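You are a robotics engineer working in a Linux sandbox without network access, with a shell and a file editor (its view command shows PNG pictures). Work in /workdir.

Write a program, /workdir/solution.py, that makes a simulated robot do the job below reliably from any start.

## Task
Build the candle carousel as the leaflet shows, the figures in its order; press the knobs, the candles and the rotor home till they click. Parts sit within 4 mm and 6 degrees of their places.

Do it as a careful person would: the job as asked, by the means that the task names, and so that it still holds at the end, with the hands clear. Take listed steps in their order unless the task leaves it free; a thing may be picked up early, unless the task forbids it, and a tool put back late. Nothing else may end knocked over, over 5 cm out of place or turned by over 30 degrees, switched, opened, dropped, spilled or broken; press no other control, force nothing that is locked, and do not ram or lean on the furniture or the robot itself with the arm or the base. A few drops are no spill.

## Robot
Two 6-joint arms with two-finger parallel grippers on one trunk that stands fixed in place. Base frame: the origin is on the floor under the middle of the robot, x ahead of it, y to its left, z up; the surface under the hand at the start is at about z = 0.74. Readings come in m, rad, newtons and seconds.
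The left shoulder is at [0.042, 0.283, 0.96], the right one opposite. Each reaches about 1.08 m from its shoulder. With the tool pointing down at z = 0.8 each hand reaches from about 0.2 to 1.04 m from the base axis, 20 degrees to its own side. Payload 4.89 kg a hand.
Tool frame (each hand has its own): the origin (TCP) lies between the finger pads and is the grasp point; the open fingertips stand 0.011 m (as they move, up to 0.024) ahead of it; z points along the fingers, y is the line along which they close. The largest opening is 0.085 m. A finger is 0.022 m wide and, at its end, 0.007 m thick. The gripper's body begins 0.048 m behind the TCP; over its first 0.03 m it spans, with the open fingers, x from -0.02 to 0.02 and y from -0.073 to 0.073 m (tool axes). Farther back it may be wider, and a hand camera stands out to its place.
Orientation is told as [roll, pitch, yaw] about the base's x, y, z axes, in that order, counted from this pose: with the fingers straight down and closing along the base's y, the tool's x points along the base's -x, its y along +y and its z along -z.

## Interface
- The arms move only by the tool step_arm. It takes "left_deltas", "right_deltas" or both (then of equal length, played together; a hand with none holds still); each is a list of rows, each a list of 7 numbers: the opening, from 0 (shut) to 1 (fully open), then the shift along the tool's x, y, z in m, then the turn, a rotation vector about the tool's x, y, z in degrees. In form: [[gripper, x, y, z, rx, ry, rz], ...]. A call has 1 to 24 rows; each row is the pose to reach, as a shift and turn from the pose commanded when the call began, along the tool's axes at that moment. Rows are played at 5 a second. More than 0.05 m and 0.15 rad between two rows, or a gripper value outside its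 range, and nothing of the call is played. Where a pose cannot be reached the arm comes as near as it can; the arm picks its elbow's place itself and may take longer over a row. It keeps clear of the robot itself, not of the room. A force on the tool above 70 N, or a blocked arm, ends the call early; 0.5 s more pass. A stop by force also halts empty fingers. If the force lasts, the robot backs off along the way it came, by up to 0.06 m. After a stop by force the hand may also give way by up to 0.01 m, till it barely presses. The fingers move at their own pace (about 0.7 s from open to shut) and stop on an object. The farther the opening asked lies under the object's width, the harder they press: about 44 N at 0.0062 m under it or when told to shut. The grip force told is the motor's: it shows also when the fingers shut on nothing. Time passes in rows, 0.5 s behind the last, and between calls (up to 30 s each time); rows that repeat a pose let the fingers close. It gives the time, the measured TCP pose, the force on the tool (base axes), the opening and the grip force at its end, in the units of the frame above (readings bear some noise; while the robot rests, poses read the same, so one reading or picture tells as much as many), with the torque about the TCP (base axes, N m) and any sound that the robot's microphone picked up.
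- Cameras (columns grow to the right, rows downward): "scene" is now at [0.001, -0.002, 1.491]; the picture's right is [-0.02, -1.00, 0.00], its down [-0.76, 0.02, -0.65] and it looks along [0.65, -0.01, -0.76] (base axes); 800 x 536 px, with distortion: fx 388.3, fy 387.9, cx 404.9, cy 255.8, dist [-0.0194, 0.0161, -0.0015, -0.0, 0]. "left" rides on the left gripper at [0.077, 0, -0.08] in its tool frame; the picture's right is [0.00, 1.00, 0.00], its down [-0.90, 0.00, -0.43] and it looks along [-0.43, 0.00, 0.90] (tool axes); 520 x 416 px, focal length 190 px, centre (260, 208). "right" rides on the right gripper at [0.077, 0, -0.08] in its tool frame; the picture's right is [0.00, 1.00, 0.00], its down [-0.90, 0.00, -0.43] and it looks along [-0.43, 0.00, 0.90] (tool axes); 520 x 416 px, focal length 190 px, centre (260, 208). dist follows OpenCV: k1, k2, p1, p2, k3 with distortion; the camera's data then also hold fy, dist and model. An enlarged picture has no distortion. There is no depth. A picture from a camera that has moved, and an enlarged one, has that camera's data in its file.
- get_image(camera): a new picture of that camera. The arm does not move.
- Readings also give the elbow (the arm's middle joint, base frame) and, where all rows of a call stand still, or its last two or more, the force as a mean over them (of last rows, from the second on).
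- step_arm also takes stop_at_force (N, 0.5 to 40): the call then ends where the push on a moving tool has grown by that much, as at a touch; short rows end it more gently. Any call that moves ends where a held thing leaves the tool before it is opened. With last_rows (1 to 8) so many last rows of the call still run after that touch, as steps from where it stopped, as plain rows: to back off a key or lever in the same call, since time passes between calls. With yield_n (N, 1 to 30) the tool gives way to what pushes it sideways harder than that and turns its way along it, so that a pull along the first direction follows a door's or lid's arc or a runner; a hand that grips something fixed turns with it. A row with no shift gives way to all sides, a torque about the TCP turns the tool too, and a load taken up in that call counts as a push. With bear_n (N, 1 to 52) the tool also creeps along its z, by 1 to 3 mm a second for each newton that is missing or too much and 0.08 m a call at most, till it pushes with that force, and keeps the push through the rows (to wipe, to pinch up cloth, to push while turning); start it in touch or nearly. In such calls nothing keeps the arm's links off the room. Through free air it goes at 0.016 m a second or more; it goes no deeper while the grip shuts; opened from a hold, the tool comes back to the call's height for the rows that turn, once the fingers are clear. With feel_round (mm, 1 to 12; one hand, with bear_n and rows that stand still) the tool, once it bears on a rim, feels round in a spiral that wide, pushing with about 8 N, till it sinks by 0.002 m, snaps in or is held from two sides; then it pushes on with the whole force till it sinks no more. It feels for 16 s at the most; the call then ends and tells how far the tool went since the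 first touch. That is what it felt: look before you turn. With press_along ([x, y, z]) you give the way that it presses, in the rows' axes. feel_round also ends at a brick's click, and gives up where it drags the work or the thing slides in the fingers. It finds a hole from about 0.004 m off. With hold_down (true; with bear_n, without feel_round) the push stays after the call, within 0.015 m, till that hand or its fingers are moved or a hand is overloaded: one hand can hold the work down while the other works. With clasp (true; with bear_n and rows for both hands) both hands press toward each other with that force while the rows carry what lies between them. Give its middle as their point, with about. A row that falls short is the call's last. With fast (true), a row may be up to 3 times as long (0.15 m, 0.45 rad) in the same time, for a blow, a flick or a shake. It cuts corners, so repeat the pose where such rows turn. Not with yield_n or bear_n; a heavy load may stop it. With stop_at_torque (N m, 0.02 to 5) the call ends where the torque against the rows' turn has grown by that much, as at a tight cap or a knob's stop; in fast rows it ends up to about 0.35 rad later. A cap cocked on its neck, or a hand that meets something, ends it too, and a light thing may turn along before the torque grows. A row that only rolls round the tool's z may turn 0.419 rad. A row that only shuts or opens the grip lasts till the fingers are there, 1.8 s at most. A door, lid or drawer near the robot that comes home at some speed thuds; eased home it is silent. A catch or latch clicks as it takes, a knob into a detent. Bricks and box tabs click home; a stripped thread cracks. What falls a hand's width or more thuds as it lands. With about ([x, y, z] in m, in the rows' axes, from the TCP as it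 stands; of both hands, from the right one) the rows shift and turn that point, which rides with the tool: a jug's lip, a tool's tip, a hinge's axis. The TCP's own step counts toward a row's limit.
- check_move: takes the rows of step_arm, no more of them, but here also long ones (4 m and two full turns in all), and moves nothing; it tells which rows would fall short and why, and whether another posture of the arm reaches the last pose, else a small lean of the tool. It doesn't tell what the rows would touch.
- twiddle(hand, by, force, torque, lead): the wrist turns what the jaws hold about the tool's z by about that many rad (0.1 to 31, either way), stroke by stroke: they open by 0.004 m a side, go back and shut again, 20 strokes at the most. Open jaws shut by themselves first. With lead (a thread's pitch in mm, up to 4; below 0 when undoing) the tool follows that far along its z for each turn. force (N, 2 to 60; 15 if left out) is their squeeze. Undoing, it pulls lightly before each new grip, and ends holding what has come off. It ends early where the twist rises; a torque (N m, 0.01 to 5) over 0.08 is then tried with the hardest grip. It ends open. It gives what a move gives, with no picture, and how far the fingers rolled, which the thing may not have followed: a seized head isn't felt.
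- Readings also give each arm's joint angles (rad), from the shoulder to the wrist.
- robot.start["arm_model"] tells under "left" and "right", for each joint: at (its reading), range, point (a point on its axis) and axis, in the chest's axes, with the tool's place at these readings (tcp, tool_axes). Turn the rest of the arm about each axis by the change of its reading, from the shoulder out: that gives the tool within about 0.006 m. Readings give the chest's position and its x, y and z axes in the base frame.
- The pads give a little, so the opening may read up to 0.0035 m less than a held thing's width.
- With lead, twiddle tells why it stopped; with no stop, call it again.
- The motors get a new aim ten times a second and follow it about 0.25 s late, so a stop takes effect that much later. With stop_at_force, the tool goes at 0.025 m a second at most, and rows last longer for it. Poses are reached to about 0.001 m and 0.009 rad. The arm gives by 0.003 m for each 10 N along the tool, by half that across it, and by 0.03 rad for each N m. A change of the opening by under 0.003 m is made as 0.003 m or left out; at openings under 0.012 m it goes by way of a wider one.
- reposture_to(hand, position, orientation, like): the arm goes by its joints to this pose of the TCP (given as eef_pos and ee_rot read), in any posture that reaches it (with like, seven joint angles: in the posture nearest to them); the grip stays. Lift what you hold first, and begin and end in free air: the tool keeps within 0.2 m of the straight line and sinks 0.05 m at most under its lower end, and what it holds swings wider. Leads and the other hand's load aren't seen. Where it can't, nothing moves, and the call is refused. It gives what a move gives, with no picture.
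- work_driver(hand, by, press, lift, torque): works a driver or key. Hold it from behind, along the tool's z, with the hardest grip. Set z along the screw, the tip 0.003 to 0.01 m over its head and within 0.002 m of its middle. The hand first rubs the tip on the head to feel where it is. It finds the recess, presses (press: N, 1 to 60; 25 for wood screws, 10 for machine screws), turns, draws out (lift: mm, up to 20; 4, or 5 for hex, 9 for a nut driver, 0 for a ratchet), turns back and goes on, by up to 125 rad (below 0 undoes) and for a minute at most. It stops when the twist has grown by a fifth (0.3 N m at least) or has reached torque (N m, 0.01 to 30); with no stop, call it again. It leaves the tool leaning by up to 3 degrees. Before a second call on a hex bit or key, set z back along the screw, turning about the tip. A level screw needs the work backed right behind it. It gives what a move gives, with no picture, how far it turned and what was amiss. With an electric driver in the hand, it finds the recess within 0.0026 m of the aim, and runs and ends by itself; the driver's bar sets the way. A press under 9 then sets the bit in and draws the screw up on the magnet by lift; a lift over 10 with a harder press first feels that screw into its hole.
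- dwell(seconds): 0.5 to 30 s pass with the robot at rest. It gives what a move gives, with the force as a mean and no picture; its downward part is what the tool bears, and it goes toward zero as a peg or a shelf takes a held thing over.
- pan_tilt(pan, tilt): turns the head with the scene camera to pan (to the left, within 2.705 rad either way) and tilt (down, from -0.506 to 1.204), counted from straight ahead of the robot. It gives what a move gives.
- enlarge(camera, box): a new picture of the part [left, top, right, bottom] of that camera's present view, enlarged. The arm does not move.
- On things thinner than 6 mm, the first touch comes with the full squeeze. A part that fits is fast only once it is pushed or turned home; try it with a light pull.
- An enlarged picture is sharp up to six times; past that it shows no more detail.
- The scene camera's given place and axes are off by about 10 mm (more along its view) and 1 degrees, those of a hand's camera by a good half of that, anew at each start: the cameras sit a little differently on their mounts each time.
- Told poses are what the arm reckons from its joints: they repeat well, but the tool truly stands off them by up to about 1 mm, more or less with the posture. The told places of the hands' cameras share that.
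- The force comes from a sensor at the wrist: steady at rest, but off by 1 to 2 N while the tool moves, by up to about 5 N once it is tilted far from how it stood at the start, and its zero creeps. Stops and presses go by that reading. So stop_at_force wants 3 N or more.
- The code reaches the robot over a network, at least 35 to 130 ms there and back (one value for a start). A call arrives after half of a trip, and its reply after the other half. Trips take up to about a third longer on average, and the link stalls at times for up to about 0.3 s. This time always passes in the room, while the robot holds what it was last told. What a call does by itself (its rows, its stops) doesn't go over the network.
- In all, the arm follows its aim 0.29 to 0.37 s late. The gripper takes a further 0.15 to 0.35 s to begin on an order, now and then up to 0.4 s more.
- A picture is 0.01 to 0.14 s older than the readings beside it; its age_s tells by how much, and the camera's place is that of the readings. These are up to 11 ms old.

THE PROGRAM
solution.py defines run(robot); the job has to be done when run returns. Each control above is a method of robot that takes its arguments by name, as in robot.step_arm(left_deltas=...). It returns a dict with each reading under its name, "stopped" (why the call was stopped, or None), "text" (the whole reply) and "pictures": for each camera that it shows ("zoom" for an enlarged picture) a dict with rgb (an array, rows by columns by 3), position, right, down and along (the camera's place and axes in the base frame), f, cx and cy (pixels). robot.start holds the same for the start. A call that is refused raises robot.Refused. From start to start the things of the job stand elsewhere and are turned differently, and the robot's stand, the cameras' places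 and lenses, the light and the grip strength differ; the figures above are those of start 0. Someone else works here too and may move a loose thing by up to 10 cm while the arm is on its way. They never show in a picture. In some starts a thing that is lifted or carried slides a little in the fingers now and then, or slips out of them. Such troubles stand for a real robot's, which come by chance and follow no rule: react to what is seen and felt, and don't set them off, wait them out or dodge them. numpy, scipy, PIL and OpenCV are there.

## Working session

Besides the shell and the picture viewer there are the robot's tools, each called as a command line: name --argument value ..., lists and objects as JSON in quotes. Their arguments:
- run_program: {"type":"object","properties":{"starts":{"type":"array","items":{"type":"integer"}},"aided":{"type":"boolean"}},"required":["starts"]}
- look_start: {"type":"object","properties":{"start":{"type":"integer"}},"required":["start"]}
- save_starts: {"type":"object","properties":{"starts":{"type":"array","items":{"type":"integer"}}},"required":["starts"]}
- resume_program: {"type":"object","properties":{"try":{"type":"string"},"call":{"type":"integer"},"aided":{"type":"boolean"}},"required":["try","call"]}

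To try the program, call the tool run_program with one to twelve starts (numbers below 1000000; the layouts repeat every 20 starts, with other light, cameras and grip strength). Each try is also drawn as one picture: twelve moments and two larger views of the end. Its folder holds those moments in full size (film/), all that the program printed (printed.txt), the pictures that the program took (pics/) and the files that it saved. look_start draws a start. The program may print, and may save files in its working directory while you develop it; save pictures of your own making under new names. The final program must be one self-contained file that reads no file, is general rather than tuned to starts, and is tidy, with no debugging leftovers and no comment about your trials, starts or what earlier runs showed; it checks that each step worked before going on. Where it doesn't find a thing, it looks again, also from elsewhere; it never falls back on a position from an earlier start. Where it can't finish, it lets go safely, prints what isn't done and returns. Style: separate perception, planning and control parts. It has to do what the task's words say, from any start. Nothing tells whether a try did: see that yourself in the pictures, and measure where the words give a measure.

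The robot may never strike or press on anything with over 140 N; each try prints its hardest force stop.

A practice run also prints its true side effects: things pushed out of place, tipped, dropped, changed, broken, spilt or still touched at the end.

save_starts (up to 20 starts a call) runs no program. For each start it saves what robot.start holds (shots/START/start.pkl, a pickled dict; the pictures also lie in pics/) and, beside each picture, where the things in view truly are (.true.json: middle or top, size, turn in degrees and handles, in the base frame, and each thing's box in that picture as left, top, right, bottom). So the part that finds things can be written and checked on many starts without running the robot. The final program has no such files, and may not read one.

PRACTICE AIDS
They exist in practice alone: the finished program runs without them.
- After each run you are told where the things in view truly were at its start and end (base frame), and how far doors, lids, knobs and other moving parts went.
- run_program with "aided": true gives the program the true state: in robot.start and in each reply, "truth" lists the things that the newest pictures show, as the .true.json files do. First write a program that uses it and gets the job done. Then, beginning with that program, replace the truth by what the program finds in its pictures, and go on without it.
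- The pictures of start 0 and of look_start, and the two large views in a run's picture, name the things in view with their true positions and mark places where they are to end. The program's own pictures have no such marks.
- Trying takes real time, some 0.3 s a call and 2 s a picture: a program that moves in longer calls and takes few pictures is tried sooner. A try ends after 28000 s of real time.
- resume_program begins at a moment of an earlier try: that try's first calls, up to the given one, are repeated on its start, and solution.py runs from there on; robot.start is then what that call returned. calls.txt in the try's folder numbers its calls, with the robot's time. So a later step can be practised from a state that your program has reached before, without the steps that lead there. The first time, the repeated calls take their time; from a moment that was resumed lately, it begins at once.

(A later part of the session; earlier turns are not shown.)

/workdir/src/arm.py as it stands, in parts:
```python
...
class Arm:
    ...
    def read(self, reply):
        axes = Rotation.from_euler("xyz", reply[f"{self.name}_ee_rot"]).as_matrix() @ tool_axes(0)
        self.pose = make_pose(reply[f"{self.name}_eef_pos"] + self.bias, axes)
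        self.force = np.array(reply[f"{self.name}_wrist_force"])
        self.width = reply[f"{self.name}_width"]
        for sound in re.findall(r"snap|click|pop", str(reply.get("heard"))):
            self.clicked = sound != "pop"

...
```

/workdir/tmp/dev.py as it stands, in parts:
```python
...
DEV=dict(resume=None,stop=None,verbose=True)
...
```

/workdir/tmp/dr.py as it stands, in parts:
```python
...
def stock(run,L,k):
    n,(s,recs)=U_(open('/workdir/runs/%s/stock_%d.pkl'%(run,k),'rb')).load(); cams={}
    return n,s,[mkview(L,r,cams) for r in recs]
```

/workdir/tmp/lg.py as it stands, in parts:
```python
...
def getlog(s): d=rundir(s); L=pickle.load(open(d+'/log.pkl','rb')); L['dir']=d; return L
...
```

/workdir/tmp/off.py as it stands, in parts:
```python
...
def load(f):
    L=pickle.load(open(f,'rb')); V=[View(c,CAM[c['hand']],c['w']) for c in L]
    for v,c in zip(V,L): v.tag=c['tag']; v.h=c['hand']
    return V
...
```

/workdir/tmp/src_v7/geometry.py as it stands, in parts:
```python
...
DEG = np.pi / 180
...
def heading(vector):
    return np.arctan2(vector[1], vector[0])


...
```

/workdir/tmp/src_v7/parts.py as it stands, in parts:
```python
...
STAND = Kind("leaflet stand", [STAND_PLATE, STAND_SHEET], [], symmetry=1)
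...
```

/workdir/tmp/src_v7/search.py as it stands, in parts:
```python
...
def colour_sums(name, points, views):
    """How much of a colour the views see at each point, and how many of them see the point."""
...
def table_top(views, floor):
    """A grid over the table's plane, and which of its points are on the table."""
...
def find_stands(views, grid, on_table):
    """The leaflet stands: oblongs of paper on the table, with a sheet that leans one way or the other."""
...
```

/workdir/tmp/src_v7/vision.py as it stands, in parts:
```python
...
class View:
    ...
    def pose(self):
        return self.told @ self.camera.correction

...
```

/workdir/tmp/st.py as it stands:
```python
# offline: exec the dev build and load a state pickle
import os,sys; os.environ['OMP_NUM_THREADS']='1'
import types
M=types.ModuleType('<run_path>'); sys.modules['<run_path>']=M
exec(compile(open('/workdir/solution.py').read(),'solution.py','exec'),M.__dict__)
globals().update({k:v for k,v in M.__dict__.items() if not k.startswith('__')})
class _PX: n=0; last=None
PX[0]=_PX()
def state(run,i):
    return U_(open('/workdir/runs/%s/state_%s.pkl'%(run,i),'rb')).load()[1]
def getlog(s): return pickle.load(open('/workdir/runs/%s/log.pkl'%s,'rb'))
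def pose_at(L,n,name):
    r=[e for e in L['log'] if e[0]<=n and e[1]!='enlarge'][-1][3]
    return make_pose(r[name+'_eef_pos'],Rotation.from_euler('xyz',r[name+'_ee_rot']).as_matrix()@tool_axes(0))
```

View /workdir/runs/032_start41/pics/000_scene.png

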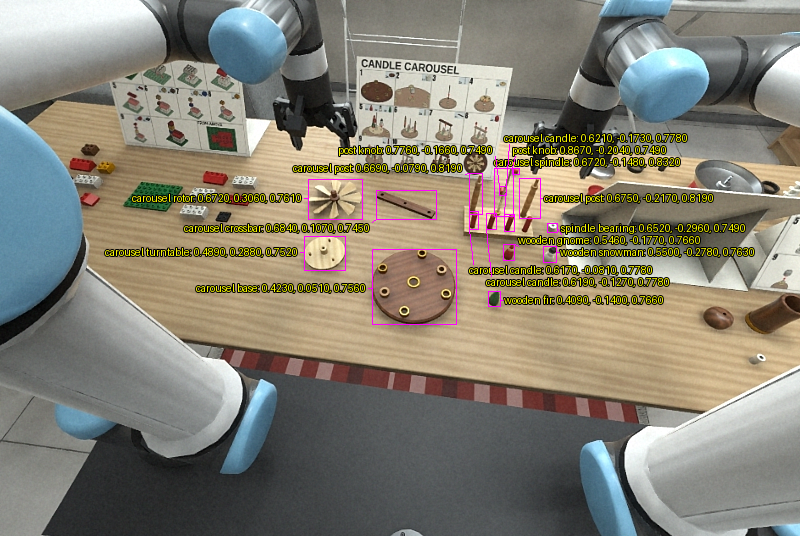

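```bash
cd /workdir; cat src/vision.py; cat src/fallen.py
```

```text
from leaflet import *
# ======================================================================================
# Perception, part 1: views, and fitting a known shape to the edges in them.
# ======================================================================================

SHAPE_DOUBT = 0.3 * MM
MOUNT_DOUBT = (0.006, 0.006, 0.01, 0.012, 0.012, 0.012)


class Camera:
    """A hand camera: its told mount, the correction found for it, and how it sees the table's colour."""

    def __init__(self, picture, tool):
        self.mount = make_pose(CAMERA_PLACE, (inverse(tool) @ told_pose(picture))[:3, :3])
        self.optics = picture["f"], picture["cx"], picture["cy"]
        self.size = picture["rgb"].shape[1::-1]
        self.correction = np.eye(4)
        self.table_tone = np.zeros(3)

    def box_around(self, tool, points, room):
        """The part of the picture that shows these points with some room (m) around them."""
        focal, cx, cy = self.optics
        local = transform(inverse(tool @ self.mount @ self.correction), points)
        depth = np.maximum(local[:, 2:], 0.02)
        pixels, pad = local[:, :2] / depth * focal + (cx, cy), focal * room / depth
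        low, high = (pixels - pad).min(axis=0), (pixels + pad).max(axis=0)
        size = np.array(self.size, float)
        half = size / 2 * np.clip(((high - low) / size).max(), 1 / 6, 1)
        centre = np.clip((low + high) / 2, half, size - half)
        return [int(round(value)) for value in (*(centre - half), *(centre + half))]


def told_pose(picture):
    left, _, right = np.linalg.svd(np.c_[picture["right"], picture["down"], picture["along"]])
    return make_pose(picture["position"], left @ right)


def tone_of(rgb):
    """Log brightness, log red / green and log green / blue."""
    logs = np.log(rgb.astype(np.float32) + 6)
    red, green, blue = logs[..., 0], logs[..., 1], logs[..., 2]
    return np.stack([logs.mean(axis=-1), red - green, green - blue], axis=-1)


def ramp(value, zero, one):
    return np.clip((value - zero) / (one - zero), 0, 1)


def lookup(image, pixels):
    """Bilinear samples of an image at an array of (column, row)."""
    flat = pixels.reshape(-1, 2).astype(np.float32)
    padded = np.zeros((-(-max(len(flat), 1) // 1024) * 1024, 2), np.float32)
    padded[:len(flat)] = flat
    samples = cv2.remap(image, padded.reshape(-1, 1024, 2), None, cv2.INTER_LINEAR, borderMode=cv2.BORDER_REPLICATE)
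    return samples.reshape(len(padded), -1)[:len(flat)].reshape(pixels.shape[:-1] + image.shape[2:])


# Colours, told by their tone relative to the table top, which cancels the light and the camera's cast.
COLOURS = {
    "red": lambda light, red, yellow: ramp(red, 0.4, 0.65),
    "green": lambda light, red, yellow: ramp(red, -0.3, -0.5),
    "white": lambda light, red, yellow: ramp(yellow, -0.06, -0.16) * ramp(red, 0.02, -0.05)
    * ramp(red, -0.45, -0.3) * ramp(light, -0.9, -0.6),
    "black": lambda light, red, yellow: ramp(light, -0.2, -0.55) * ramp(red + yellow, -0.12, -0.3),
    "walnut": lambda light, red, yellow: ramp(light, -0.12, -0.32) * ramp(red - 0.5 * yellow, 0.04, 0.12)
    * ramp(red, 0.85, 0.6),
    "brass": lambda light, red, yellow: ramp(yellow, 0.2, 0.5) * ramp(red, -0.4, -0.25),
    "beech": lambda light, red, yellow: ramp(yellow, 0.04, 0.1) * ramp(yellow, 0.55, 0.4) * ramp(red, 0.02, 0.06)
    * ramp(red, 0.45, 0.3),
    "pale": lambda light, red, yellow: ramp(light, -0.1, 0.35) * ramp(yellow, -0.32, -0.22),
    "paper": lambda light, red, yellow: ndimage.binary_fill_holes((red + yellow < -0.18) & (light > -1.2)),
    "table": lambda light, red, yellow: ramp(np.abs(red), 0.13, 0.08) * ramp(np.abs(yellow), 0.17, 0.11)
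    * ramp(light, -0.9, -0.6),
}


class View:
    """One picture with the camera's place; the hand that carries the camera, and its load, hide part of it."""

    def __init__(self, picture, camera, opening, load=None):
        self.rgb, self.camera, self.told = picture["rgb"], camera, told_pose(picture)
        self.focal = picture["f"]
        self.centre = np.array([picture["cx"], picture["cy"]]) - 0.5
        self.size = np.array(self.rgb.shape[1::-1])
        self.tool = self.told @ inverse(camera.mount)
        self.screens = [([block for block, _ in hand_blocks(opening) if block not in CAMERA_BLOCKS], self.tool)]
        if load:
            self.screens.append((load.kind.solids, self.tool @ load.pose))
        self.cache = {}
        self.mask([])

    @property
    def pose(self):
        return self.told @ self.camera.correction

    def project(self, points):
        local = transform(inverse(self.pose), points)
        return local[..., :2] / np.maximum(local[..., 2:], 1e-3) * self.focal + self.centre

    def shows(self, pixels, border=2):
        return np.all((pixels > border) & (pixels < self.size - 1 - border), axis=-1)

    def mask(self, things):
        """Takes the pixels that the hand and these things cover out of the search for other things."""
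        self.masked = np.zeros(self.rgb.shape[:2], np.uint8)
        for solids, frame in (*self.screens, *((thing.kind.solids, thing.pose) for thing in things)):
            for solid in solids:
                points = transform(frame, solid.shell)
                points = points[transform(inverse(self.pose), points)[:, 2] > 0.01]
                if len(points) > 2:
                    hull = cv2.convexHull(np.round(self.project(points)).astype(np.int32))
                    cv2.fillConvexPoly(self.masked, hull, 1)
                    cv2.polylines(self.masked, [hull], True, 1, 3)

    def pixel_size(self, point):
        return max(transform(inverse(self.pose), point)[2], 0.02) / self.focal

    def smooth(self, blur):
        blur = round(2 * blur) / 2
        if blur not in self.cache:
            self.cache[blur] = cv2.GaussianBlur(np.log(self.rgb.astype(np.float32) + 25), (0, 0), blur)
        return self.cache[blur]

    def colour(self, name):
        if name not in self.cache:
            tone = tone_of(cv2.GaussianBlur(self.rgb, (0, 0), 0.8)) - self.camera.table_tone
            self.cache[name] = COLOURS[name](*np.moveaxis(tone, -1, 0)).astype(np.float32)
        return self.cache[name]

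    def outline(self, kind, pose, others=()):
        """The visible edges of a thing, as points and tangents in its own frame."""
        place = self.pose[:3, 3]
        eye = transform(inverse(pose), place)
        spacing = max(4 * self.pixel_size(transform(pose, kind.middle)), 0.6 * MM)
        points, tangents = map(np.vstack, zip(*(solid.edges(eye, spacing) for solid in kind.solids)))
        keep = self.shows(self.project(transform(pose, points)))
        points, tangents = points[keep], tangents[keep]
        screens = [(kind.solids, pose), *self.screens, *((other.kind.solids, other.pose) for other in others)]
        for (solids, frame), margin in zip(screens, [0.15 * MM] + [-0.4 * MM] * len(screens)):
            into = inverse(frame)
            keep = ~hidden_by(solids, transform(into @ pose, points), transform(into, place), margin)
            points, tangents = points[keep], tangents[keep]
        return points, tangents

    def normals(self, points, tangents):
        run = unit(self.project(points + 0.1 * MM * tangents) - self.project(points))
        return np.stack([run[..., 1], -run[..., 0]], axis=-1)

    def match(self, points, tangents, reach):
        """Finds an edge within `reach` pixels of each point.

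        Gives how each point's image moves across its edge as the point moves, the gaps, and the contrasts.
        """
        pixels, normals = self.project(points), self.normals(points, tangents)
        offsets = np.arange(-np.ceil(2 * reach) - 3, np.ceil(2 * reach) + 4) / 2
        across = pixels[:, None] + offsets[:, None] * normals[:, None]
        along = normals[:, None, ::-1] * (1.5, -1.5)
        profile = sum(lookup(self.smooth(1.0), across + k * along) for k in (-1, 0, 1)) / 3
        slope, offsets = np.linalg.norm(profile[:, 2:] - profile[:, :-2], axis=-1), offsets[1:-1]
        peaks = (slope[:, 1:-1] >= slope[:, :-2]) & (slope[:, 1:-1] >= slope[:, 2:])
        merit = np.sqrt(slope[:, 1:-1]) * peaks * np.exp(-(offsets[1:-1] / reach) ** 2)
        rows, best = np.arange(len(points)), merit.argmax(axis=1) + 1
        before, peak, after = (slope[rows, best + k] for k in (-1, 0, 1))
        gaps = offsets[best] + 0.25 * np.clip((before - after) / np.minimum(before - 2 * peak + after, -1e-9), -2, 2)
        return self.motion(points, normals), gaps, ramp(peak * (merit.max(axis=1) > 0), 0.012, 0.045)

    def motion(self, points, directions):
        """How fast each point's image moves in its direction as the point moves along x, y and z."""
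        slant = np.sum(directions * (self.project(points) - self.centre), axis=1, keepdims=True) / self.focal
        depth = transform(inverse(self.pose), points)[:, 2:]
        return np.c_[directions, -slant] @ self.pose[:3, :3].T * self.focal / depth


@dataclass(eq=False)
class Thing:
    """A thing at a pose; quality is the share of its visible outline that was found on edges."""
    kind: Kind
    pose: np.ndarray
    quality: float = 1.0

    @property
    def middle(self):
        return transform(self.pose, self.kind.middle)

    @property
    def cloud(self):
        return transform(self.pose, self.kind.cloud)


def shifts(*vectors):
    """Ways in which a pose may be off, as rows of (shift, turn), each one standard deviation long."""
    return np.c_[np.array(vectors, float), np.zeros((len(vectors), 3))]


def turns(pose, pivot, *vectors):
    return np.c_[np.cross(vectors, pose[:3, 3] - pivot), np.array(vectors, float)]


def best_aligned(kind, poses, views, step, others=(), pull=0.0):
    """Of nearby poses, `step` metres apart, the one whose outline lies on the most edges, with its score.

    pull: the share of its score that a pose loses for each metre that it is from the middle one.
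    """
    poses = np.array(poses)
    nominal, scores = poses[len(poses) // 2], np.zeros(len(poses))
    for view in views:
        points, tangents = view.outline(kind, nominal, others)
        if len(points) < 8:
            continue
        pick = np.linspace(0, len(points) - 1, min(len(points), 220)).astype(int)
        points, tangents = points[pick], tangents[pick]
        blur = np.clip(0.45 * step / view.pixel_size(transform(nominal, kind.middle)), 1.0, 5.0)
        image = view.smooth(blur)
        for chunk in np.array_split(np.arange(len(poses)), len(poses) // 1500 + 1):
            axes = poses[chunk, :3, :3].transpose(0, 2, 1)
            world = points @ axes + poses[chunk, None, :3, 3]
            pixels, normals = view.project(world), blur * view.normals(world, tangents @ axes)
            across, along = (np.linalg.norm(lookup(image, pixels + d) - lookup(image, pixels - d), axis=-1)
                             for d in (normals, normals[..., ::-1] * (1, -1)))
            contrast = np.maximum(across - along, 0)
            scores[chunk] += np.sum(contrast / (contrast + 0.12) * view.shows(pixels), axis=1)
    scores = (scores + 1) * (1 - pull * np.linalg.norm((poses - nominal)[:, :3] @ np.r_[kind.middle, 1], axis=1))
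    return scores.max(), poses[scores.argmax()]


def edge_equations(view, pose, outline, reach):
    """Weighted least-squares rows for a shift and turn of the pose, and how many points sit on edges."""
    points, tangents = transform(pose, outline[0]), outline[1] @ pose[:3, :3].T
    doubt = SHAPE_DOUBT / view.pixel_size(points.mean(axis=0))
    reach = max(reach, 1.5 * doubt)
    motion, gaps, contrast = view.match(points, tangents, reach)
    weights = contrast / (1 + (gaps / (0.35 * reach)) ** 2) * min(1.0, 60 / len(points)) / (0.6 ** 2 + doubt ** 2)
    rows = np.c_[motion, np.cross(points - pose[:3, 3], motion)]
    return rows, gaps, weights, np.sum(contrast * ramp(np.abs(gaps) / max(1.0, 0.7 * doubt), 1.8, 1.0))


def fit(thing, views, freedom, start=None, slack=1.5 * MM, others=()):
    """Refines a thing's pose on the edges, within `freedom` of its present pose."""
    pose = thing.pose if start is None else start
    state = np.linalg.lstsq(freedom.T, offset(thing.pose, pose), rcond=None)[0]
    for round_, share in enumerate((1, 1, 0.7, 0.5, 0.35, 0.25, 0.2, 0.2)):
        if round_ in (0, 3):
            outlines = [(view, view.outline(thing.kind, pose, others)) for view in views]
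            outlines = [(view, outline) for view, outline in outlines if len(outline[0]) >= 8]
        system, pull, found = np.eye(len(state)), -state, 0.0
        for view, outline in outlines:
            reach = np.clip(share * slack / view.pixel_size(transform(pose, thing.kind.middle)), 2.0, 14.0)
            rows, gaps, weights, hits = edge_equations(view, pose, outline, reach)
            rows = rows @ freedom.T
            system, pull, found = system + rows.T * weights @ rows, pull + rows.T @ (weights * gaps), found + hits
        step = np.linalg.solve(system, pull)
        state, pose = state + step, nudged(pose, step @ freedom)
    return Thing(thing.kind, pose, found / max(sum(len(outline[0]) for _, outline in outlines), 1))


def pose_grid(pose, *sweeps):
    """Poses around one pose; each sweep is (row of shift and turn for one step, steps to either side)."""
    ranges = [np.arange(-count, count + 1) for _, count in sweeps]
    steps = np.array(list(itertools.product(*ranges))) @ np.array([row for row, _ in sweeps])
    poses = np.tile(np.eye(4), (len(steps), 1, 1))
    poses[:, :3, :3] = Rotation.from_rotvec(steps[:, 3:]).as_matrix() @ pose[:3, :3]
    poses[:, :3, 3] = pose[:3, 3] + steps[:, :3]
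    return poses


def point_equations(view, pose, points, targets):
    """Least-squares rows, gaps and weights that bring points of a thing onto given pixels."""
    points, directions = np.tile(transform(pose, points), (2, 1)), np.repeat(np.eye(2), len(points), axis=0)
    motion = view.motion(points, directions)
    gaps = np.sum((np.tile(targets, (2, 1)) - view.project(points)) * directions, axis=1)
    return np.c_[motion, np.cross(points - pose[:3, 3], motion)], gaps, np.ones(len(gaps))


def calibration_step(prior, pose, equations, height_doubt):
    """One step toward the camera mounts and the base pose that meet each (view, rows, gaps, weights)."""
    cameras = list(dict.fromkeys(view.camera for view, *_ in equations))
    doubts = np.r_[0.02, 0.02, height_doubt, 0.001, 0.001, 0.05, np.tile(MOUNT_DOUBT, len(cameras))]
    system = np.eye(len(doubts))
    pull = -np.concatenate([offset(prior, pose), *(offset(np.eye(4), each.correction) for each in cameras)]) / doubts
    for view, rows, gaps, weights in equations:
        axes, lever = view.pose[:3, :3], pose[:3, 3] - view.pose[:3, 3]
        own = -np.c_[rows[:, :3] @ axes, (rows[:, 3:] + np.cross(lever, rows[:, :3])) @ axes]
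        rows = np.hstack([rows, *(own * (each is view.camera) for each in cameras)]) * doubts
        system, pull = system + rows.T * weights @ rows, pull + rows.T @ (weights * gaps)
    steps = (np.linalg.solve(system, pull) * doubts).reshape(-1, 6)
    for camera, step in zip(cameras, steps[1:]):
        camera.correction = camera.correction @ nudged(np.eye(4), step)
    return nudged(pose, steps[0])


def calibrate(views, base, slack, height_doubt, sightings=()):
    """Finds the cameras' true mounts, with the base's pose, from views of the base from several sides.

    sightings: (view, the base where that view shows it), to start from if a mount is far off.
    """
    pose, points = base.pose, circle(70, 25) * MM
    targets = [(view, view.project(transform(seen.pose, points))) for view, seen in sightings]
    for _ in range(3 if targets else 0):
        equations = [(view, *point_equations(view, pose, points, pixels)) for view, pixels in targets]
        pose = calibration_step(base.pose, pose, equations, height_doubt)
    for round_, share in enumerate((1, 1, 0.7, 0.5, 0.3, 0.2, 0.1, 0.1, 0.1, 0.1)):
        if round_ in (0, 4):
            outlines = [(view, view.outline(BASE, pose)) for view in views]
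            outlines = [(view, outline) for view, outline in outlines if len(outline[0]) >= 40]
        reaches = [np.clip(share * slack / view.pixel_size(pose[:3, 3]), 2.0, 10.0) for view, _ in outlines]
        found = [(view, *edge_equations(view, pose, outline, reach)) for (view, outline), reach in zip(outlines, reaches)]
        pose = calibration_step(base.pose, pose, [each[:4] for each in found], height_doubt)
    return Thing(BASE, pose, sum(each[4] for each in found) / max(sum(len(outline[0]) for _, outline in outlines), 1))
from search import *
# ======================================================================================
# Perception, part 3: searching for a part that has fallen, and may rest anyhow on anything.
# ======================================================================================

FALL_HEIGHTS = np.arange(4, 110, 4) * MM


def closest_views(views, point, count=10):
    showing = [view for view in views if view.shows(view.project(point), 10)]
    return sorted(showing, key=lambda view: view.pixel_size(point))[:count]


def coloured_spots(kind, views, floor, area, others):
    """Points over an area at which the views agree on this kind's colour, and how well; none on other things."""
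    spots = np.vstack([table_grid(area, 4 * MM, floor + height).reshape(-1, 3) for height in FALL_HEIGHTS])
    total, count = colour_sums(kind.colour, spots, views)
    shares = total / (count + 1)
    spots, shares = spots[shares > 0.3], shares[shares > 0.3]
    apart = cKDTree(np.vstack([other.cloud for other in others])).query(spots)[0] > 4 * MM
    return spots[apart], shares[apart]


def posed(kind, axes, spots):
    """Poses with these axes that put the middle of a kind's main colour on these spots."""
    poses = np.tile(np.eye(4), (len(axes), 1, 1))
    poses[:, :3, :3], poses[:, :3, 3] = axes, spots - axes @ kind.core
    return poses


def best_coloured(kind, lean, spots, shares, views, floor, limit=3):
    """The poses that lean about so much and fit the colours best: many are drawn at random, and a few improved."""
    random = np.random.default_rng(0)
    count = int(np.clip(20 * len(spots) * kind.length / 0.05, 3000, 30000))
    angles = random.uniform(-np.pi, np.pi, (count, 3)) * (1, 0, 1) + np.outer(random.normal(lean, 10 * DEG, count), (0, 1, 0))
    cores = random.choice(spots, count, p=shares ** 4 / np.sum(shares ** 4))
    poses = posed(kind, Rotation.from_euler("ZYZ", angles).as_matrix(), cores)
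    poses = poses[np.minimum(poses[:, 2, 3], poses[:, 2, 3] + poses[:, 2, 2] * kind.height) > floor - 6 * MM]
    scores, found = colour_scores(kind, poses, views), []
    while len(found) < limit and scores.max(initial=0) > 0.1:
        pose = poses[scores.argmax()]
        for spread in np.array([5, 5, 3, 3, 2, 1]) * MM:
            steps = random.normal(0, spread, (200, 6)) * np.linspace(0, 1, 200)[:, None] ** 0.3
            trials = posed(kind, Rotation.from_rotvec(2 * steps[:, 3:] / kind.length).as_matrix() @ pose[:3, :3],
                           transform(pose, kind.core) + steps[:, :3])
            pose = trials[colour_scores(kind, trials, views).argmax()]
        found.append(pose)
        gaps = poses[:, :3, :3] @ kind.core + poses[:, :3, 3] - transform(poses[scores.argmax()], kind.core)
        scores[np.linalg.norm(gaps, axis=1) < max(kind.length / 4, 12 * MM)] = 0
    return found


def measure_freely(thing, views, others):
    """Measures a thing that may be a few millimetres off in every way."""
    kind, pose = thing.kind, thing.pose
    if kind.wheel:
        pose = aligned(kind, pose, views, 6 * MM, others, turn_known=False)
    for step in (2 * MM, 1 * MM):
        x, y, z = pose[:3, :3].T * step
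        swings = turns(pose, transform(pose, kind.middle), *(2 * np.array([x, y, z]) / kind.length))
        along, across, spin = ((x, (z, y), swings[1:]) if kind is CROSSBAR else (z, (x, y), swings[:2]))
        for sweeps in ([(shifts(along)[0], 7)], [(row, 2) for row in (*shifts(*across), *spin)]):
            pose = best_aligned(kind, pose_grid(pose, *sweeps), views, step, others)[1]
    swing = min(6 * MM / kind.length, 10 * DEG)
    freedom = np.vstack([shifts(*np.eye(3) * 3 * MM), turns(pose, transform(pose, kind.middle), *np.eye(3) * swing)])
    seen = fit(Thing(kind, pose), views, freedom, slack=2 * MM, others=others)
    if lean_of(seen.pose) < 6 * DEG:
        level = Thing(kind, upright(seen.middle - kind.middle, heading(seen.pose[:3, 0])))
        level = fit(level, views, table_freedom(level, 2 * MM), others=others)
        return level if level.quality > seen.quality - 0.03 else seen
    return seen


def top_contrast(thing, views):
    """How much the hole or the wick that marks a thing's top stands out."""
    if not thing.kind.telltale:
        return 0.0
    height, radius = thing.kind.telltale
    spot, ring = (transform(thing.pose, circle(each, height) * MM) for each in (0.6, radius))
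    tones = [[lookup(view.smooth(1.0), view.project(points)) for points in (spot, ring)] for view in views]
    return np.mean([np.linalg.norm(inner - np.median(outer, axis=0), axis=1).max() for inner, outer in tones])


def look_alikes(thing):
    """The poses that a round thing's own may be mistaken for."""
    kind = thing.kind
    choices = [thing.pose[:3, :3] @ END_OVER_END]
    if kind.height < 3 * kind.radius:
        choices = [np.eye(3), END_OVER_END, *(about_z(k * np.pi / 4) @ turn([0, np.pi / 2, 0]) for k in range(8))]
    return [] if kind.symmetry else [make_pose(thing.middle - axes @ kind.middle, axes) for axes in choices]


def merit(thing, views):
    """How well a thing fits the views, by its edges, its colours and the mark on its top."""
    if thing.kind is not BEARING and stands_on_head(thing.pose):
        return 0.0
    return thing.quality + 0.5 * (likeness(thing, views) + top_contrast(thing, closest_views(views, thing.middle)))


def measure_anyhow(kind, pose, views, others):
    middle = transform(pose, kind.middle)
    near = [other for other in others if np.linalg.norm(other.middle - middle) < 0.12 + other.kind.length / 2]
    return measure_freely(Thing(kind, pose), closest_views(views, middle), near)


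def best_way_round(thing, views, others):
    """The thing measured in that of its look-alike poses which fits best; None if none fits."""
    best = max((measure_anyhow(thing.kind, pose, views, others) for pose in (thing.pose, *look_alikes(thing))),
               key=lambda seen: merit(seen, views))
    return best if best.quality > 0.55 and likeness(best, views) > 0.15 else None


def find_fallen(kind, views, floor, area, others, hints):
    """The likeliest thing of this kind over an area, apart from the other things, or None; hints: poses to try."""
    spots, shares = coloured_spots(kind, views, floor, area, others)
    leans = () if not len(spots) else (0,) if kind.symmetry else (0, np.pi / 2)
    roughs = [pose for lean in leans for pose in best_coloured(kind, lean, spots, shares, views, floor)]
    best = max((measure_anyhow(kind, pose, views, others) for pose in (*roughs, *hints)),
               key=lambda thing: likeness(thing, views), default=None)
    return best_way_round(best, views, others) if best and likeness(best, views) > 0.1 else None
```

```bash
cd /workdir; cat src/parts.py; cat src/arm.py; cat src/kinematics.py
```

```text
from shapes import *
# ======================================================================================
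# The kit: shapes and colours of its parts (mm, origin under the middle of the foot).
# ======================================================================================


@dataclass(eq=False)
class Kind:
    """A sort of thing.

    marks: (colour, points in mm); margins: (colour, points that lack it); symmetry: how often it repeats
    in a turn, 0 if it is round; wheel: round as a whole, so that only details show how it is turned;
    telltale: where the two ends look alike, the height of the spot that marks the top and the radius around it.
    """
    name: str
    solids: list
    marks: list
    margins: tuple = ()
    symmetry: int = 0
    wheel: bool = False
    telltale: tuple = ()

    def __post_init__(self):
        self.cloud = np.vstack([solid.surface(max(4 * MM, solid.reach / 25)) for solid in self.solids])
        self.radius = np.hypot(*self.cloud[:, :2].T).max()
        self.height = self.cloud[:, 2].max()
        self.middle = UP * self.height / 2
        self.length = max(self.height, 2 * self.radius)
        self.hull = Block(self.cloud.min(axis=0) / MM, self.cloud.max(axis=0) / MM)
        self.colour, self.core = (self.marks[0][0], self.marks[0][1].mean(axis=0) * MM) if self.marks else ("white", None)


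def circle(radius, height, count=8, phase=0.0):
    angle = phase + np.arange(count) * 2 * np.pi / count
    return np.c_[radius * np.cos(angle), radius * np.sin(angle), np.full(count, float(height))]


def column(radius, *heights):
    return np.vstack([circle(radius, height, 6) for height in heights])


def patch(xs, ys, height):
    return np.array([(x, y, height) for x in xs for y in ys], float)


def tube(outer, inner, low, high, at=(0, 0)):
    return Lathe([(outer, low), (outer, high)], [(outer, high), (inner, high)], (inner, low, high), at)


def blade(angle):
    pitch = about_z(angle) @ turn([BLADE_PITCH, 0, 0])
    corners = np.array([(13, -4.2, 0), (70, -16, 0), (76, 0, 0), (70, 16, 0), (13, 4.2, 0)]) * MM
    return Vane(corners @ pitch.T + UP * 12 * MM, 1.5 * MM)


BLADE_PITCH = 28 * DEG
SOCKET_PLACES = np.array([(74, 0), (-74, 0)])
CUP_PLACES = np.array([(52.7, 62.8), (-52.7, 62.8), (-52.7, -62.8), (52.7, -62.8)])
PEG_PLACES = circle(36, 0, 3, 30 * DEG)[:, :2]
RACK_FLOOR = 5
RACK_PLACES = {"spindle": [(0, 0)], "post": [(-69, 0), (69, 0)],
               "candle": [(-69, 51.5), (-23, 51.5), (23, 51.5), (69, 51.5)]}

BASE = Kind(
    "base",
    [Lathe([(99.8, 0), (99.8, 14.7), (96, 18.4)], [(96, 18.4)]), tube(14.45, 10.95, 18.4, 24.5),
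     *(tube(11.3, 6.3, 18.4, 31.8, place) for place in SOCKET_PLACES),
     *(tube(10.8, 7.65, 18.4, 31.1, place) for place in CUP_PLACES)],
    [("walnut", np.vstack([circle(35, 18), circle(58, 18, 12), circle(94, 18, 16)]))],
    ("walnut", circle(116, 10, 16)), symmetry=2, wheel=True)
BEARING = Kind(
    "bearing",
    [Lathe([(9, 0), (10, 1), (10, 17), (9, 18)], [(4.85, 18)], (4.0, 5, 18))],
    [("white", column(6.5, 6, 15))], ("white", np.vstack([circle(17, 9), circle(4, 34, 4)])), telltale=(18, 7))
SPINDLE = Kind(
    "spindle",
    [Lathe([(1.2, 0), (3, 2), (3, 174), (2, 175)], [(2, 175)]), Lathe([(8, 15), (8, 21)], [(8, 21)])],
    [("brass", circle(5.5, 18)), ("white", column(1, 45, 70, 95, 120, 145, 168)[::3])], ("brass", circle(15, 18)))
TURNTABLE = Kind(
    "turntable",
    [Lathe([(51.9, 0), (51.9, 5.2), (51.3, 6)], [(51.3, 6)]), tube(8.8, 3.8, 6, 24),
     *(Lathe([(2.9, 6), (2.9, 15), (2, 16)], [(2, 16)], at=place) for place in PEG_PLACES)],
    [("pale", np.vstack([circle(25, 6), circle(46, 6, 16)]))], ("pale", circle(61, 3, 16)), symmetry=3, wheel=True)
PEG = Kind("peg", [Lathe([(2.9, 0), (2.9, 9), (2, 10)], [(2.9, 0), (2, 10)])], [])
GNOME = Kind(
    "gnome",
    [Lathe([(10.8, 0), (11.9, 1), (11.8, 12.5), (8, 28), (6.3, 30), (7.4, 32), (7.5, 36.5), (5.8, 40), (0.9, 52)],
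           [(6.3, 30), (5.8, 40)])],
    [("red", np.vstack([column(8, 5, 14), column(1.5, 44)]))], ("red", circle(19, 10)))
SNOWMAN = Kind(
    "snowman",
    [Lathe([(10.2, 0), (12, 3), (12, 15), (7.4, 22.7), (9, 27.3), (8.8, 32), (7, 37), (8.9, 37), (8.9, 38.6),
            (6, 38.6), (6, 47)], [(6, 47)])],
    [("white", column(9, 5, 12)), ("black", column(3, 43))], ("white", circle(19, 10)))
FIR = Kind(
    "fir",
    [Lathe([(11, 0), (11.9, 1), (11.9, 11.2), (8.4, 21.2), (10.4, 21.9), (5.6, 34.4), (7.4, 34.9), (0.9, 52)])],
    [("green", np.vstack([column(8, 5, 14), column(3, 28), column(1.5, 42)]))], ("green", circle(19, 10)))
POST = Kind(
    "post",
    [Lathe([(5, 0), (6, 1), (6, 14), (7.8, 14), (8.9, 19.5), (6.9, 26), (8.3, 47), (8.1, 75), (7.8, 98), (6.6, 115),
            (8.4, 123), (7.4, 126), (3.95, 126), (3.95, 147), (3, 148)], [(3, 148)])],
    [("beech", np.vstack([column(3, 5, 35, 60, 85, 118), column(1, 143)]))],
    ("beech", np.vstack([circle(15, 35), circle(15, 110), circle(3, -8, 4), circle(3, 156, 4)])))
CROSSBAR = Kind(
    "crossbar",
    [Block((-88, -12, 0), (88, 12, 10)),
     *(Lathe([(radius, 9.9), (radius, 10)], [(radius, 10)], at=(x, 0))
       for x, radius in ((-74, 4.8), (0, 4.4), (74, 4.8)))],
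    [("walnut", patch((-83, -55, -20, 20, 55, 83), (-7, 7), 8))],
    ("walnut", np.vstack([patch((-70, -25, 25, 70), (-22, 22), 5), patch((-97, 97), (-5, 5), 5)])), symmetry=2)
KNOB = Kind(
    "knob",
    [Lathe([(8, 0), (9, 1), (9, 15), (6.5, 20), (2, 25)], [(4.5, 0)], (4, 0, 13))],
    [("red", np.vstack([column(6, 4, 13), column(1.5, 21)]))],
    ("red", np.vstack([circle(15, 8), circle(12, 23), circle(4, -7, 4), circle(3, 32, 4)])))
CANDLE = Kind(
    "candle",
    [Lathe([(6, 0), (7, 1), (7, 63), (4, 66)], [(4, 66)])],
    [("red", column(3.5, 5, 22, 40, 59))],
    ("red", np.vstack([circle(14, 22), circle(14, 52), circle(3, -7, 4), circle(3, 74, 4)])), telltale=(70, 3))
ROTOR = Kind(
    "rotor",
    [Lathe([(13, 0), (14, 1), (14, 20), (7.9, 22), (7.9, 38), (4, 42)], [(14, 20), (4, 42), (3.6, 0)], (3.4, 0, 15)),
     *(blade(k * np.pi / 4) for k in range(8))],
    [("walnut", np.vstack([column(9, 18), column(4, 34)]))], ("walnut", circle(30, 14, 16)), symmetry=8, wheel=True)
RACK = Kind(
    "rack",
    [Block((-90, -20, 0), (90, 72, 20))],
    [("pale", patch((-82, -45, 0, 45, 82), (-13, 25, 66), 20)),
     ("red", np.array([(x, y, z) for x, y in RACK_PLACES["candle"] for z in (35, 60)]))],
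    ("pale", np.vstack([patch((-60, 0, 60), (-32, 84), 10), patch((-102, 102), (0, 50), 10)])), symmetry=1)

# The room that the spindle may lean into as long as no crossbar holds it, and that which the figures go round in.
SWAY = Kind("sway", [Lathe([(5, 30), (19, 175)])], [])
ROUND = Kind("round", [Lathe([(48, 6), (48, 21), (45, 44), (42, 53), (37, 58)])], [])

# A leaflet stand: a plate, and a sheet that leans back along x from the plate's front edge.
STAND_PLATE = Block((-95, -210, 0), (95, 210, 3))
STAND_SHEET = Block((-2, -210, 0), (2, 210, 299), make_pose((-95 * MM, 0, 4 * MM), turn([0, 30 * DEG, 0])))
STAND = Kind("leaflet stand", [STAND_PLATE, STAND_SHEET], [], symmetry=1)

CAMERA_PLACE = np.array([0.077, 0, -0.08])
CAMERA_BLOCKS = [Block((63, -17, -118), (102, 17, -80)), Block((30, -7, -128), (70, 7, -100))]


def finger_reach(opening):
    """How far the fingertips stand ahead of the TCP: they swing on 57 mm links."""
    sine = (opening / 2 - 5.3 * MM) / (57.15 * MM)
    return 24 * MM - 57.15 * MM * (0.9957 - np.sqrt(1 - sine ** 2))


@functools.lru_cache(64)
def hand_blocks(opening):
    """The gripper as (block, wanted extra room) in the tool frame."""
    half, tip = opening / 2 / MM, finger_reach(opening) / MM
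    knuckle = 66 + 7 * opening / 0.085
    blocks = [(Block((-20, -41, -96), (20, 41, -47)), 3 * MM),
              (Block((-55, -17, -120), (-30, 17, -79)), 4 * MM),
              *((block, 5 * MM) for block in CAMERA_BLOCKS)]
    for side in (-1, 1):
        blocks += [(Block((-11, side * half, tip - 38), (11, side * (half + 7.5), tip)), 0.0),
                   (Block((-11, side * (half + 6), tip - 42), (11, side * (half + 13.5), tip - 6)), 0.0),
                   (Block((-18, side * (half + 1), -60), (18, side * (half + 37), tip - 41)), 2 * MM),
                   (Block((-15, side * 30, -96), (15, side * knuckle, tip - 66)), 3 * MM)]
    return blocks
from planner import *
# ======================================================================================
# Control, part 1: one arm.
# ======================================================================================

FULL_OPENING = 0.085
ROWS_PER_CALL = 24
SIDE_GIVE = 0.2 * MM


class Trouble(Exception):
    """Something did not go as planned, so that the step has to be tried anew; `part` is a loose part to look for."""

    def __init__(self, message, part=None):
        super().__init__(message)
        self.part = part


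class Slip(Trouble):
    """A part has left the fingers."""


class Arm:
    """Plays paths, keeps track of the commanded pose (`aim`) and of what it holds, and takes pictures.

    target: the pose at which it is about to take or put in a part; failed_at: the targets at which that failed;
    misses: the failures since it took its load.
    """

    def __init__(self, robot, name):
        self.robot, self.name = robot, name
        self.clicked, self.bias, self.pictures = False, np.zeros(3), 0
        self.read(robot.start)
        self.aim, self.opening = self.pose, FULL_OPENING
        self.kinematics = Kinematics(robot.start["arm_model"][name], np.array(robot.start["chest position"]))
        self.camera = Camera(robot.start["pictures"][name], self.pose)
        self.load = self.load_width = self.taken_from = None
        self.parked, self.target, self.failed_at, self.misses = False, None, [], 0

    @property
    def effort(self):
        return 0.3 * self.parked

    @property
    def carried(self):
        """The load where it is now."""
        return Thing(self.load.kind, self.pose @ self.load.pose)

    def read(self, reply):
        axes = Rotation.from_euler("xyz", reply[f"{self.name}_ee_rot"]).as_matrix() @ tool_axes(0)
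        self.pose = make_pose(reply[f"{self.name}_eef_pos"] + self.bias, axes)
        self.force = np.array(reply[f"{self.name}_wrist_force"])
        self.width = reply[f"{self.name}_width"]
        for sound in re.findall(r"snap|click|pop", str(reply.get("heard"))):
            self.clicked = sound != "pop"

    def deltas(self, poses):
        steps = [inverse(self.aim) @ pose for pose in poses]
        rows = [[self.opening / FULL_OPENING, *step[:3, 3], *turn_vector(step[:3, :3]) / DEG] for step in steps]
        return {f"{self.name}_deltas": np.array(rows).tolist()}

    def play(self, poses, **options):
        """Plays one row for each pose; tells whether all of them ran."""
        for first in range(0, len(poses), ROWS_PER_CALL):
            chunk = poses[first:first + ROWS_PER_CALL]
            try:
                reply = self.robot.step_arm(**self.deltas(chunk), **options)
            except self.robot.Refused as refusal:
                raise Trouble(f"a move was refused ({refusal})") from refusal
            self.read(reply)
            felt = reply["stopped"] and "as much as was asked" in reply["stopped"]
            self.aim = self.got_to(chunk[-1]) if felt else self.pose if reply["stopped"] else chunk[-1]
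            if self.load and (self.width < 0.45 * self.load_width or "left the tool" in str(reply["stopped"])):
                part, self.load = self.carried, None
                raise Slip(f"the {part.kind.name} slipped out of the fingers", part)
            if reply["stopped"]:
                return False
        return True

    def got_to(self, end):
        """The pose on the way from the aim to `end` that the tool has come to."""
        run = (end - self.aim)[:3, 3]
        return between(self.aim, end, (self.pose - self.aim)[:3, 3] @ run / max(run @ run, 1e-12))

    def move(self, *corners, stride=0.04):
        """Moves through free air and comes to rest."""
        arrived = self.play(rows_along([self.aim, *corners], stride) + [corners[-1]])
        miss = np.linalg.norm((self.pose - self.aim)[:3, 3])
        self.aim = between(self.aim, self.pose, 0.25 if miss < 2 * MM else 1.0)
        if not arrived or miss > 5 * MM:
            raise Trouble("the arm did not arrive")

    def feel(self, goal, stride, force):
        """Moves straight toward a pose till something pushes back; tells whether it got there."""
        before, way = self.force, unit((goal - self.aim)[:3, 3])
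        arrived = self.play(rows_along([self.aim, goal], stride, stride / 0.1), stop_at_force=force)
        return arrived and (before - self.force) @ way < force / 2

    def steady(self, goal, point):
        """Nudges the tool so that a point that rides with it comes nearer to where the goal has it."""
        for _ in range(2):
            miss = transform(goal, point) - transform(self.pose, point)
            if np.hypot(*miss[:2]) > 0.45 * MM:
                self.play([shifted(self.aim, 0.8 * miss * (1, 1, 0.5))])

    def sink(self, way, limit):
        """Goes this far in small steps, giving way to side forces; tells whether it did so against less than `limit`."""
        before, end, along = self.force, self.pose[:3, 3] + way, unit(way)
        for _ in range(12):
            push = self.force - before
            if -push @ along > limit:
                break
            if (end - self.pose[:3, 3]) @ along < 0.7 * MM:
                return True
            side = push - (push @ along) * along
            self.play([shifted(self.aim, along * min(1.5 * MM, way @ along) + side * SIDE_GIVE * (np.linalg.norm(side) > 1))])
        return False

    def set_fingers(self, opening):
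        self.opening = opening
        self.play([self.aim])

    def view(self, box, through_load=False):
        """An enlarged picture. The told places of tool and camera differ by a fixed bias, which is averaged out here."""
        picture = self.robot.enlarge(camera=self.name, box=box)["pictures"]["zoom"]
        view = View(picture, self.camera, self.width, None if through_load else self.load)
        self.pictures += 1
        change = (view.tool - self.pose)[:3, 3] / self.pictures
        self.bias, self.pose, self.aim = self.bias + change, shifted(self.pose, change), shifted(self.aim, change)
        return view

    def look_at(self, points, room, through_load=False):
        return self.view(self.camera.box_around(self.pose, points, room), through_load)
from scene import *
# ======================================================================================
# Planning, part 1: the arm's postures.
# ======================================================================================

# Beyond these joint angles, or with its wrist nearer to the trunk, an arm may meet the robot itself.
SELF_CLEAR_LIMITS = (0.87, np.inf, 2.65, 4.1, np.inf, np.inf)
TRUNK_ROOM = 0.2


class Kinematics:
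    """Elbow-up postures of one arm, measured from the model that the robot tells."""

    def __init__(self, model, chest):
        points, axes = np.array(model["point"]) + chest, np.array(model["axis"])
        self.root, self.side = points[0], np.sign(points[0, 1])
        self.upper_arm, self.forearm = (np.linalg.norm(np.cross(points[b] - points[a], axes[1]))
                                        for a, b in ((1, 3), (3, 4)))
        self.offset, self.shoulder = ((points[joint] - points[0]) @ axes[1] for joint in (6, 1))
        self.wrist = abs((points[6] - points[5]) @ axes[5])
        self.tool = abs((model["tcp"] + chest - points[5]) @ axes[6])
        self.limits = np.delete(np.array(model["range"]), 2, axis=0) + (0.12, -0.12)
        self.limits[:, 1] = np.minimum(self.limits[:, 1], SELF_CLEAR_LIMITS)

    def posture(self, pose):
        """Joint angles and points along the middle of the links for a tool pose, or None if out of reach."""
        along = pose[:3, 2]
        centre = pose[:3, 3] - self.tool * along
        span = np.linalg.norm((centre - self.root)[:2])
        if span < 2 * abs(self.offset) or np.hypot(*centre[:2]) < TRUNK_ROOM:
            return None
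        azimuth = heading(centre - self.root) - np.arcsin(self.offset / span)
        ahead, across = about_z(azimuth).T[:2]
        if abs(along @ across) > 0.82:
            return None
        swivel = unit(np.cross(along, across))
        wrist = centre - self.wrist * swivel - self.offset * across
        out, rise = (wrist - self.root) @ ahead, (wrist - self.root)[2]
        cosine = (out ** 2 + rise ** 2 - self.upper_arm ** 2 - self.forearm ** 2) / (2 * self.upper_arm * self.forearm)
        if abs(cosine) > 0.97:
            return None
        bend = np.arccos(cosine)
        lift = np.arctan2(out, rise) - np.arctan2(self.forearm * np.sin(bend), self.upper_arm + self.forearm * cosine)
        joints = np.array([-self.side * azimuth, lift, bend, lift + bend + np.arctan2(swivel[2], swivel @ ahead),
                           np.arccos(-self.side * along @ across),
                           -self.side * np.arctan2(swivel @ pose[:3, 1], -swivel @ pose[:3, 0])])
        if np.any(joints < self.limits[:, 0]) or np.any(joints > self.limits[:, 1]):
            return None
        elbow = self.root + self.upper_arm * (np.sin(lift) * ahead + np.cos(lift) * UP)
        inward = np.sign(self.offset) * across
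        knee = centre - self.wrist * swivel
        beside = self.shoulder * across - 0.015 * UP
        links = [(self.root + beside, elbow + beside, 14), (elbow, wrist, 14), (wrist - 0.03 * inward, knee, 7),
                 (knee - 0.035 * swivel, centre, 6), (centre - 0.035 * along, centre + 0.06 * along, 4)]
        return joints, np.vstack([np.linspace(*link) for link in links])

    def leeway(self, joints):
        """How far a posture is from the nearest limit."""
        return min((joints - self.limits[:, 0]).min(), (self.limits[:, 1] - joints).min(), joints[2] - 0.25)
```

```bash
cd /workdir; cat > tmp/b1.py <<'E'
exec(open('/workdir/tmp/dr.py').read())
DEV['verbose']=False
run='031_start41'; L=getlog(run)
n,s,views=stock(run,L,1)
grid,on=table_top(views,s.floor)
total,count=colour_sums('paper',grid,views)
paper = ndimage.binary_opening(ndimage.binary_fill_holes((total > 0.6 * count) & on), np.ones((9, 9)))
img=np.dstack([on*80,(total/(count+1e-3))*255,paper*255]).astype(np.uint8)[::-1,::-1]
cv2.imwrite('tmp/a.png',cv2.resize(img,None,fx=2.5,fy=2.5,interpolation=0))
import time;t=time.time()
_sh=M.sharpen
def sh(*a,**k):
    r=_sh(*a,**k)
    if r.kind is STAND: print('stand',(r.pose[:3,3]*1000).round(),round(heading(r.pose[:3,0])/DEG),round(r.quality,2))
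    return r
M.sharpen=sh
print([(t.pose[:3,3],t.quality) for t in find_stands(views,grid,on)],time.time()-t)
E
python tmp/b1.py; python - <<'E'
import json,glob
for f in glob.glob('/workdir/shots/1/pics/*scene*.true.json')[:1]:
    d=json.load(open(f)); print(str(d)[:600])
E
```

```text
stand [915.  69. 743.] 0 0.89
stand [914.  69. 740.] 180 0.56
stand [914.  12. 740.] 180 0.44
stand [914.  28. 745.] 0 0.52
stand [913.  69. 741.] 180 0.56
stand [915.  69. 742.] 0 0.89
stand [915.  69. 742.] 0 0.89
stand [913.  69. 741.] 180 0.56
stand [ 742. -809.  739.] 89 0.35
stand [ 741. -835.  739.] -95 0.31
stand [ 620. -735.  743.] 1 0.32
stand [ 619. -737.  740.] -179 0.36
stand [ 618. -714.  740.] -179 0.44
stand [ 620. -714.  741.] 1 0.32
stand [ 615. -541.  748.] -180 0.8
stand [ 617. -543.  744.] 0 0.54
stand [ 617. -543.  744.] 0 0.54
stand [ 615. -541.  748.] -180 0.8
[(array([0.9, 0.1, 0.7]), np.float64(0.8944881368912092)), (array([ 0.6, -0.5,  0.7]), np.float64(0.8006415815433778))] 2.83750057220459
{'time_s': 0.0, 'things': [{'name': 'carousel base', 'centre': [0.423, 0.051, 0.756], 'size': [0.2, 0.2, 0.032], 'yaw': 122.0, 'tilt': 0, 'foot_top_z': [0.74, 0.772], 'box': [350, 259, 440, 341]}, {'name': 'spindle bearing', 'centre': [0.652, -0.296, 0.749], 'size': [0.02, 0.02, 0.018], 'yaw': -140.0, 'tilt': 0, 'foot_top_z': [0.74, 0.758], 'box': [528, 219, 538, 229]}, {'name': 'carousel spindle', 'centre': [0.672, -0.148, 0.832], 'size': [0.016, 0.016, 0.175], 'yaw': 92.0, 'tilt': 0, 'foot_top_z': [0.745, 0.92], 'box': [473, 165, 487, 217]}, {'name': 'carousel turntable', 'centre': [0.489, 0
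```

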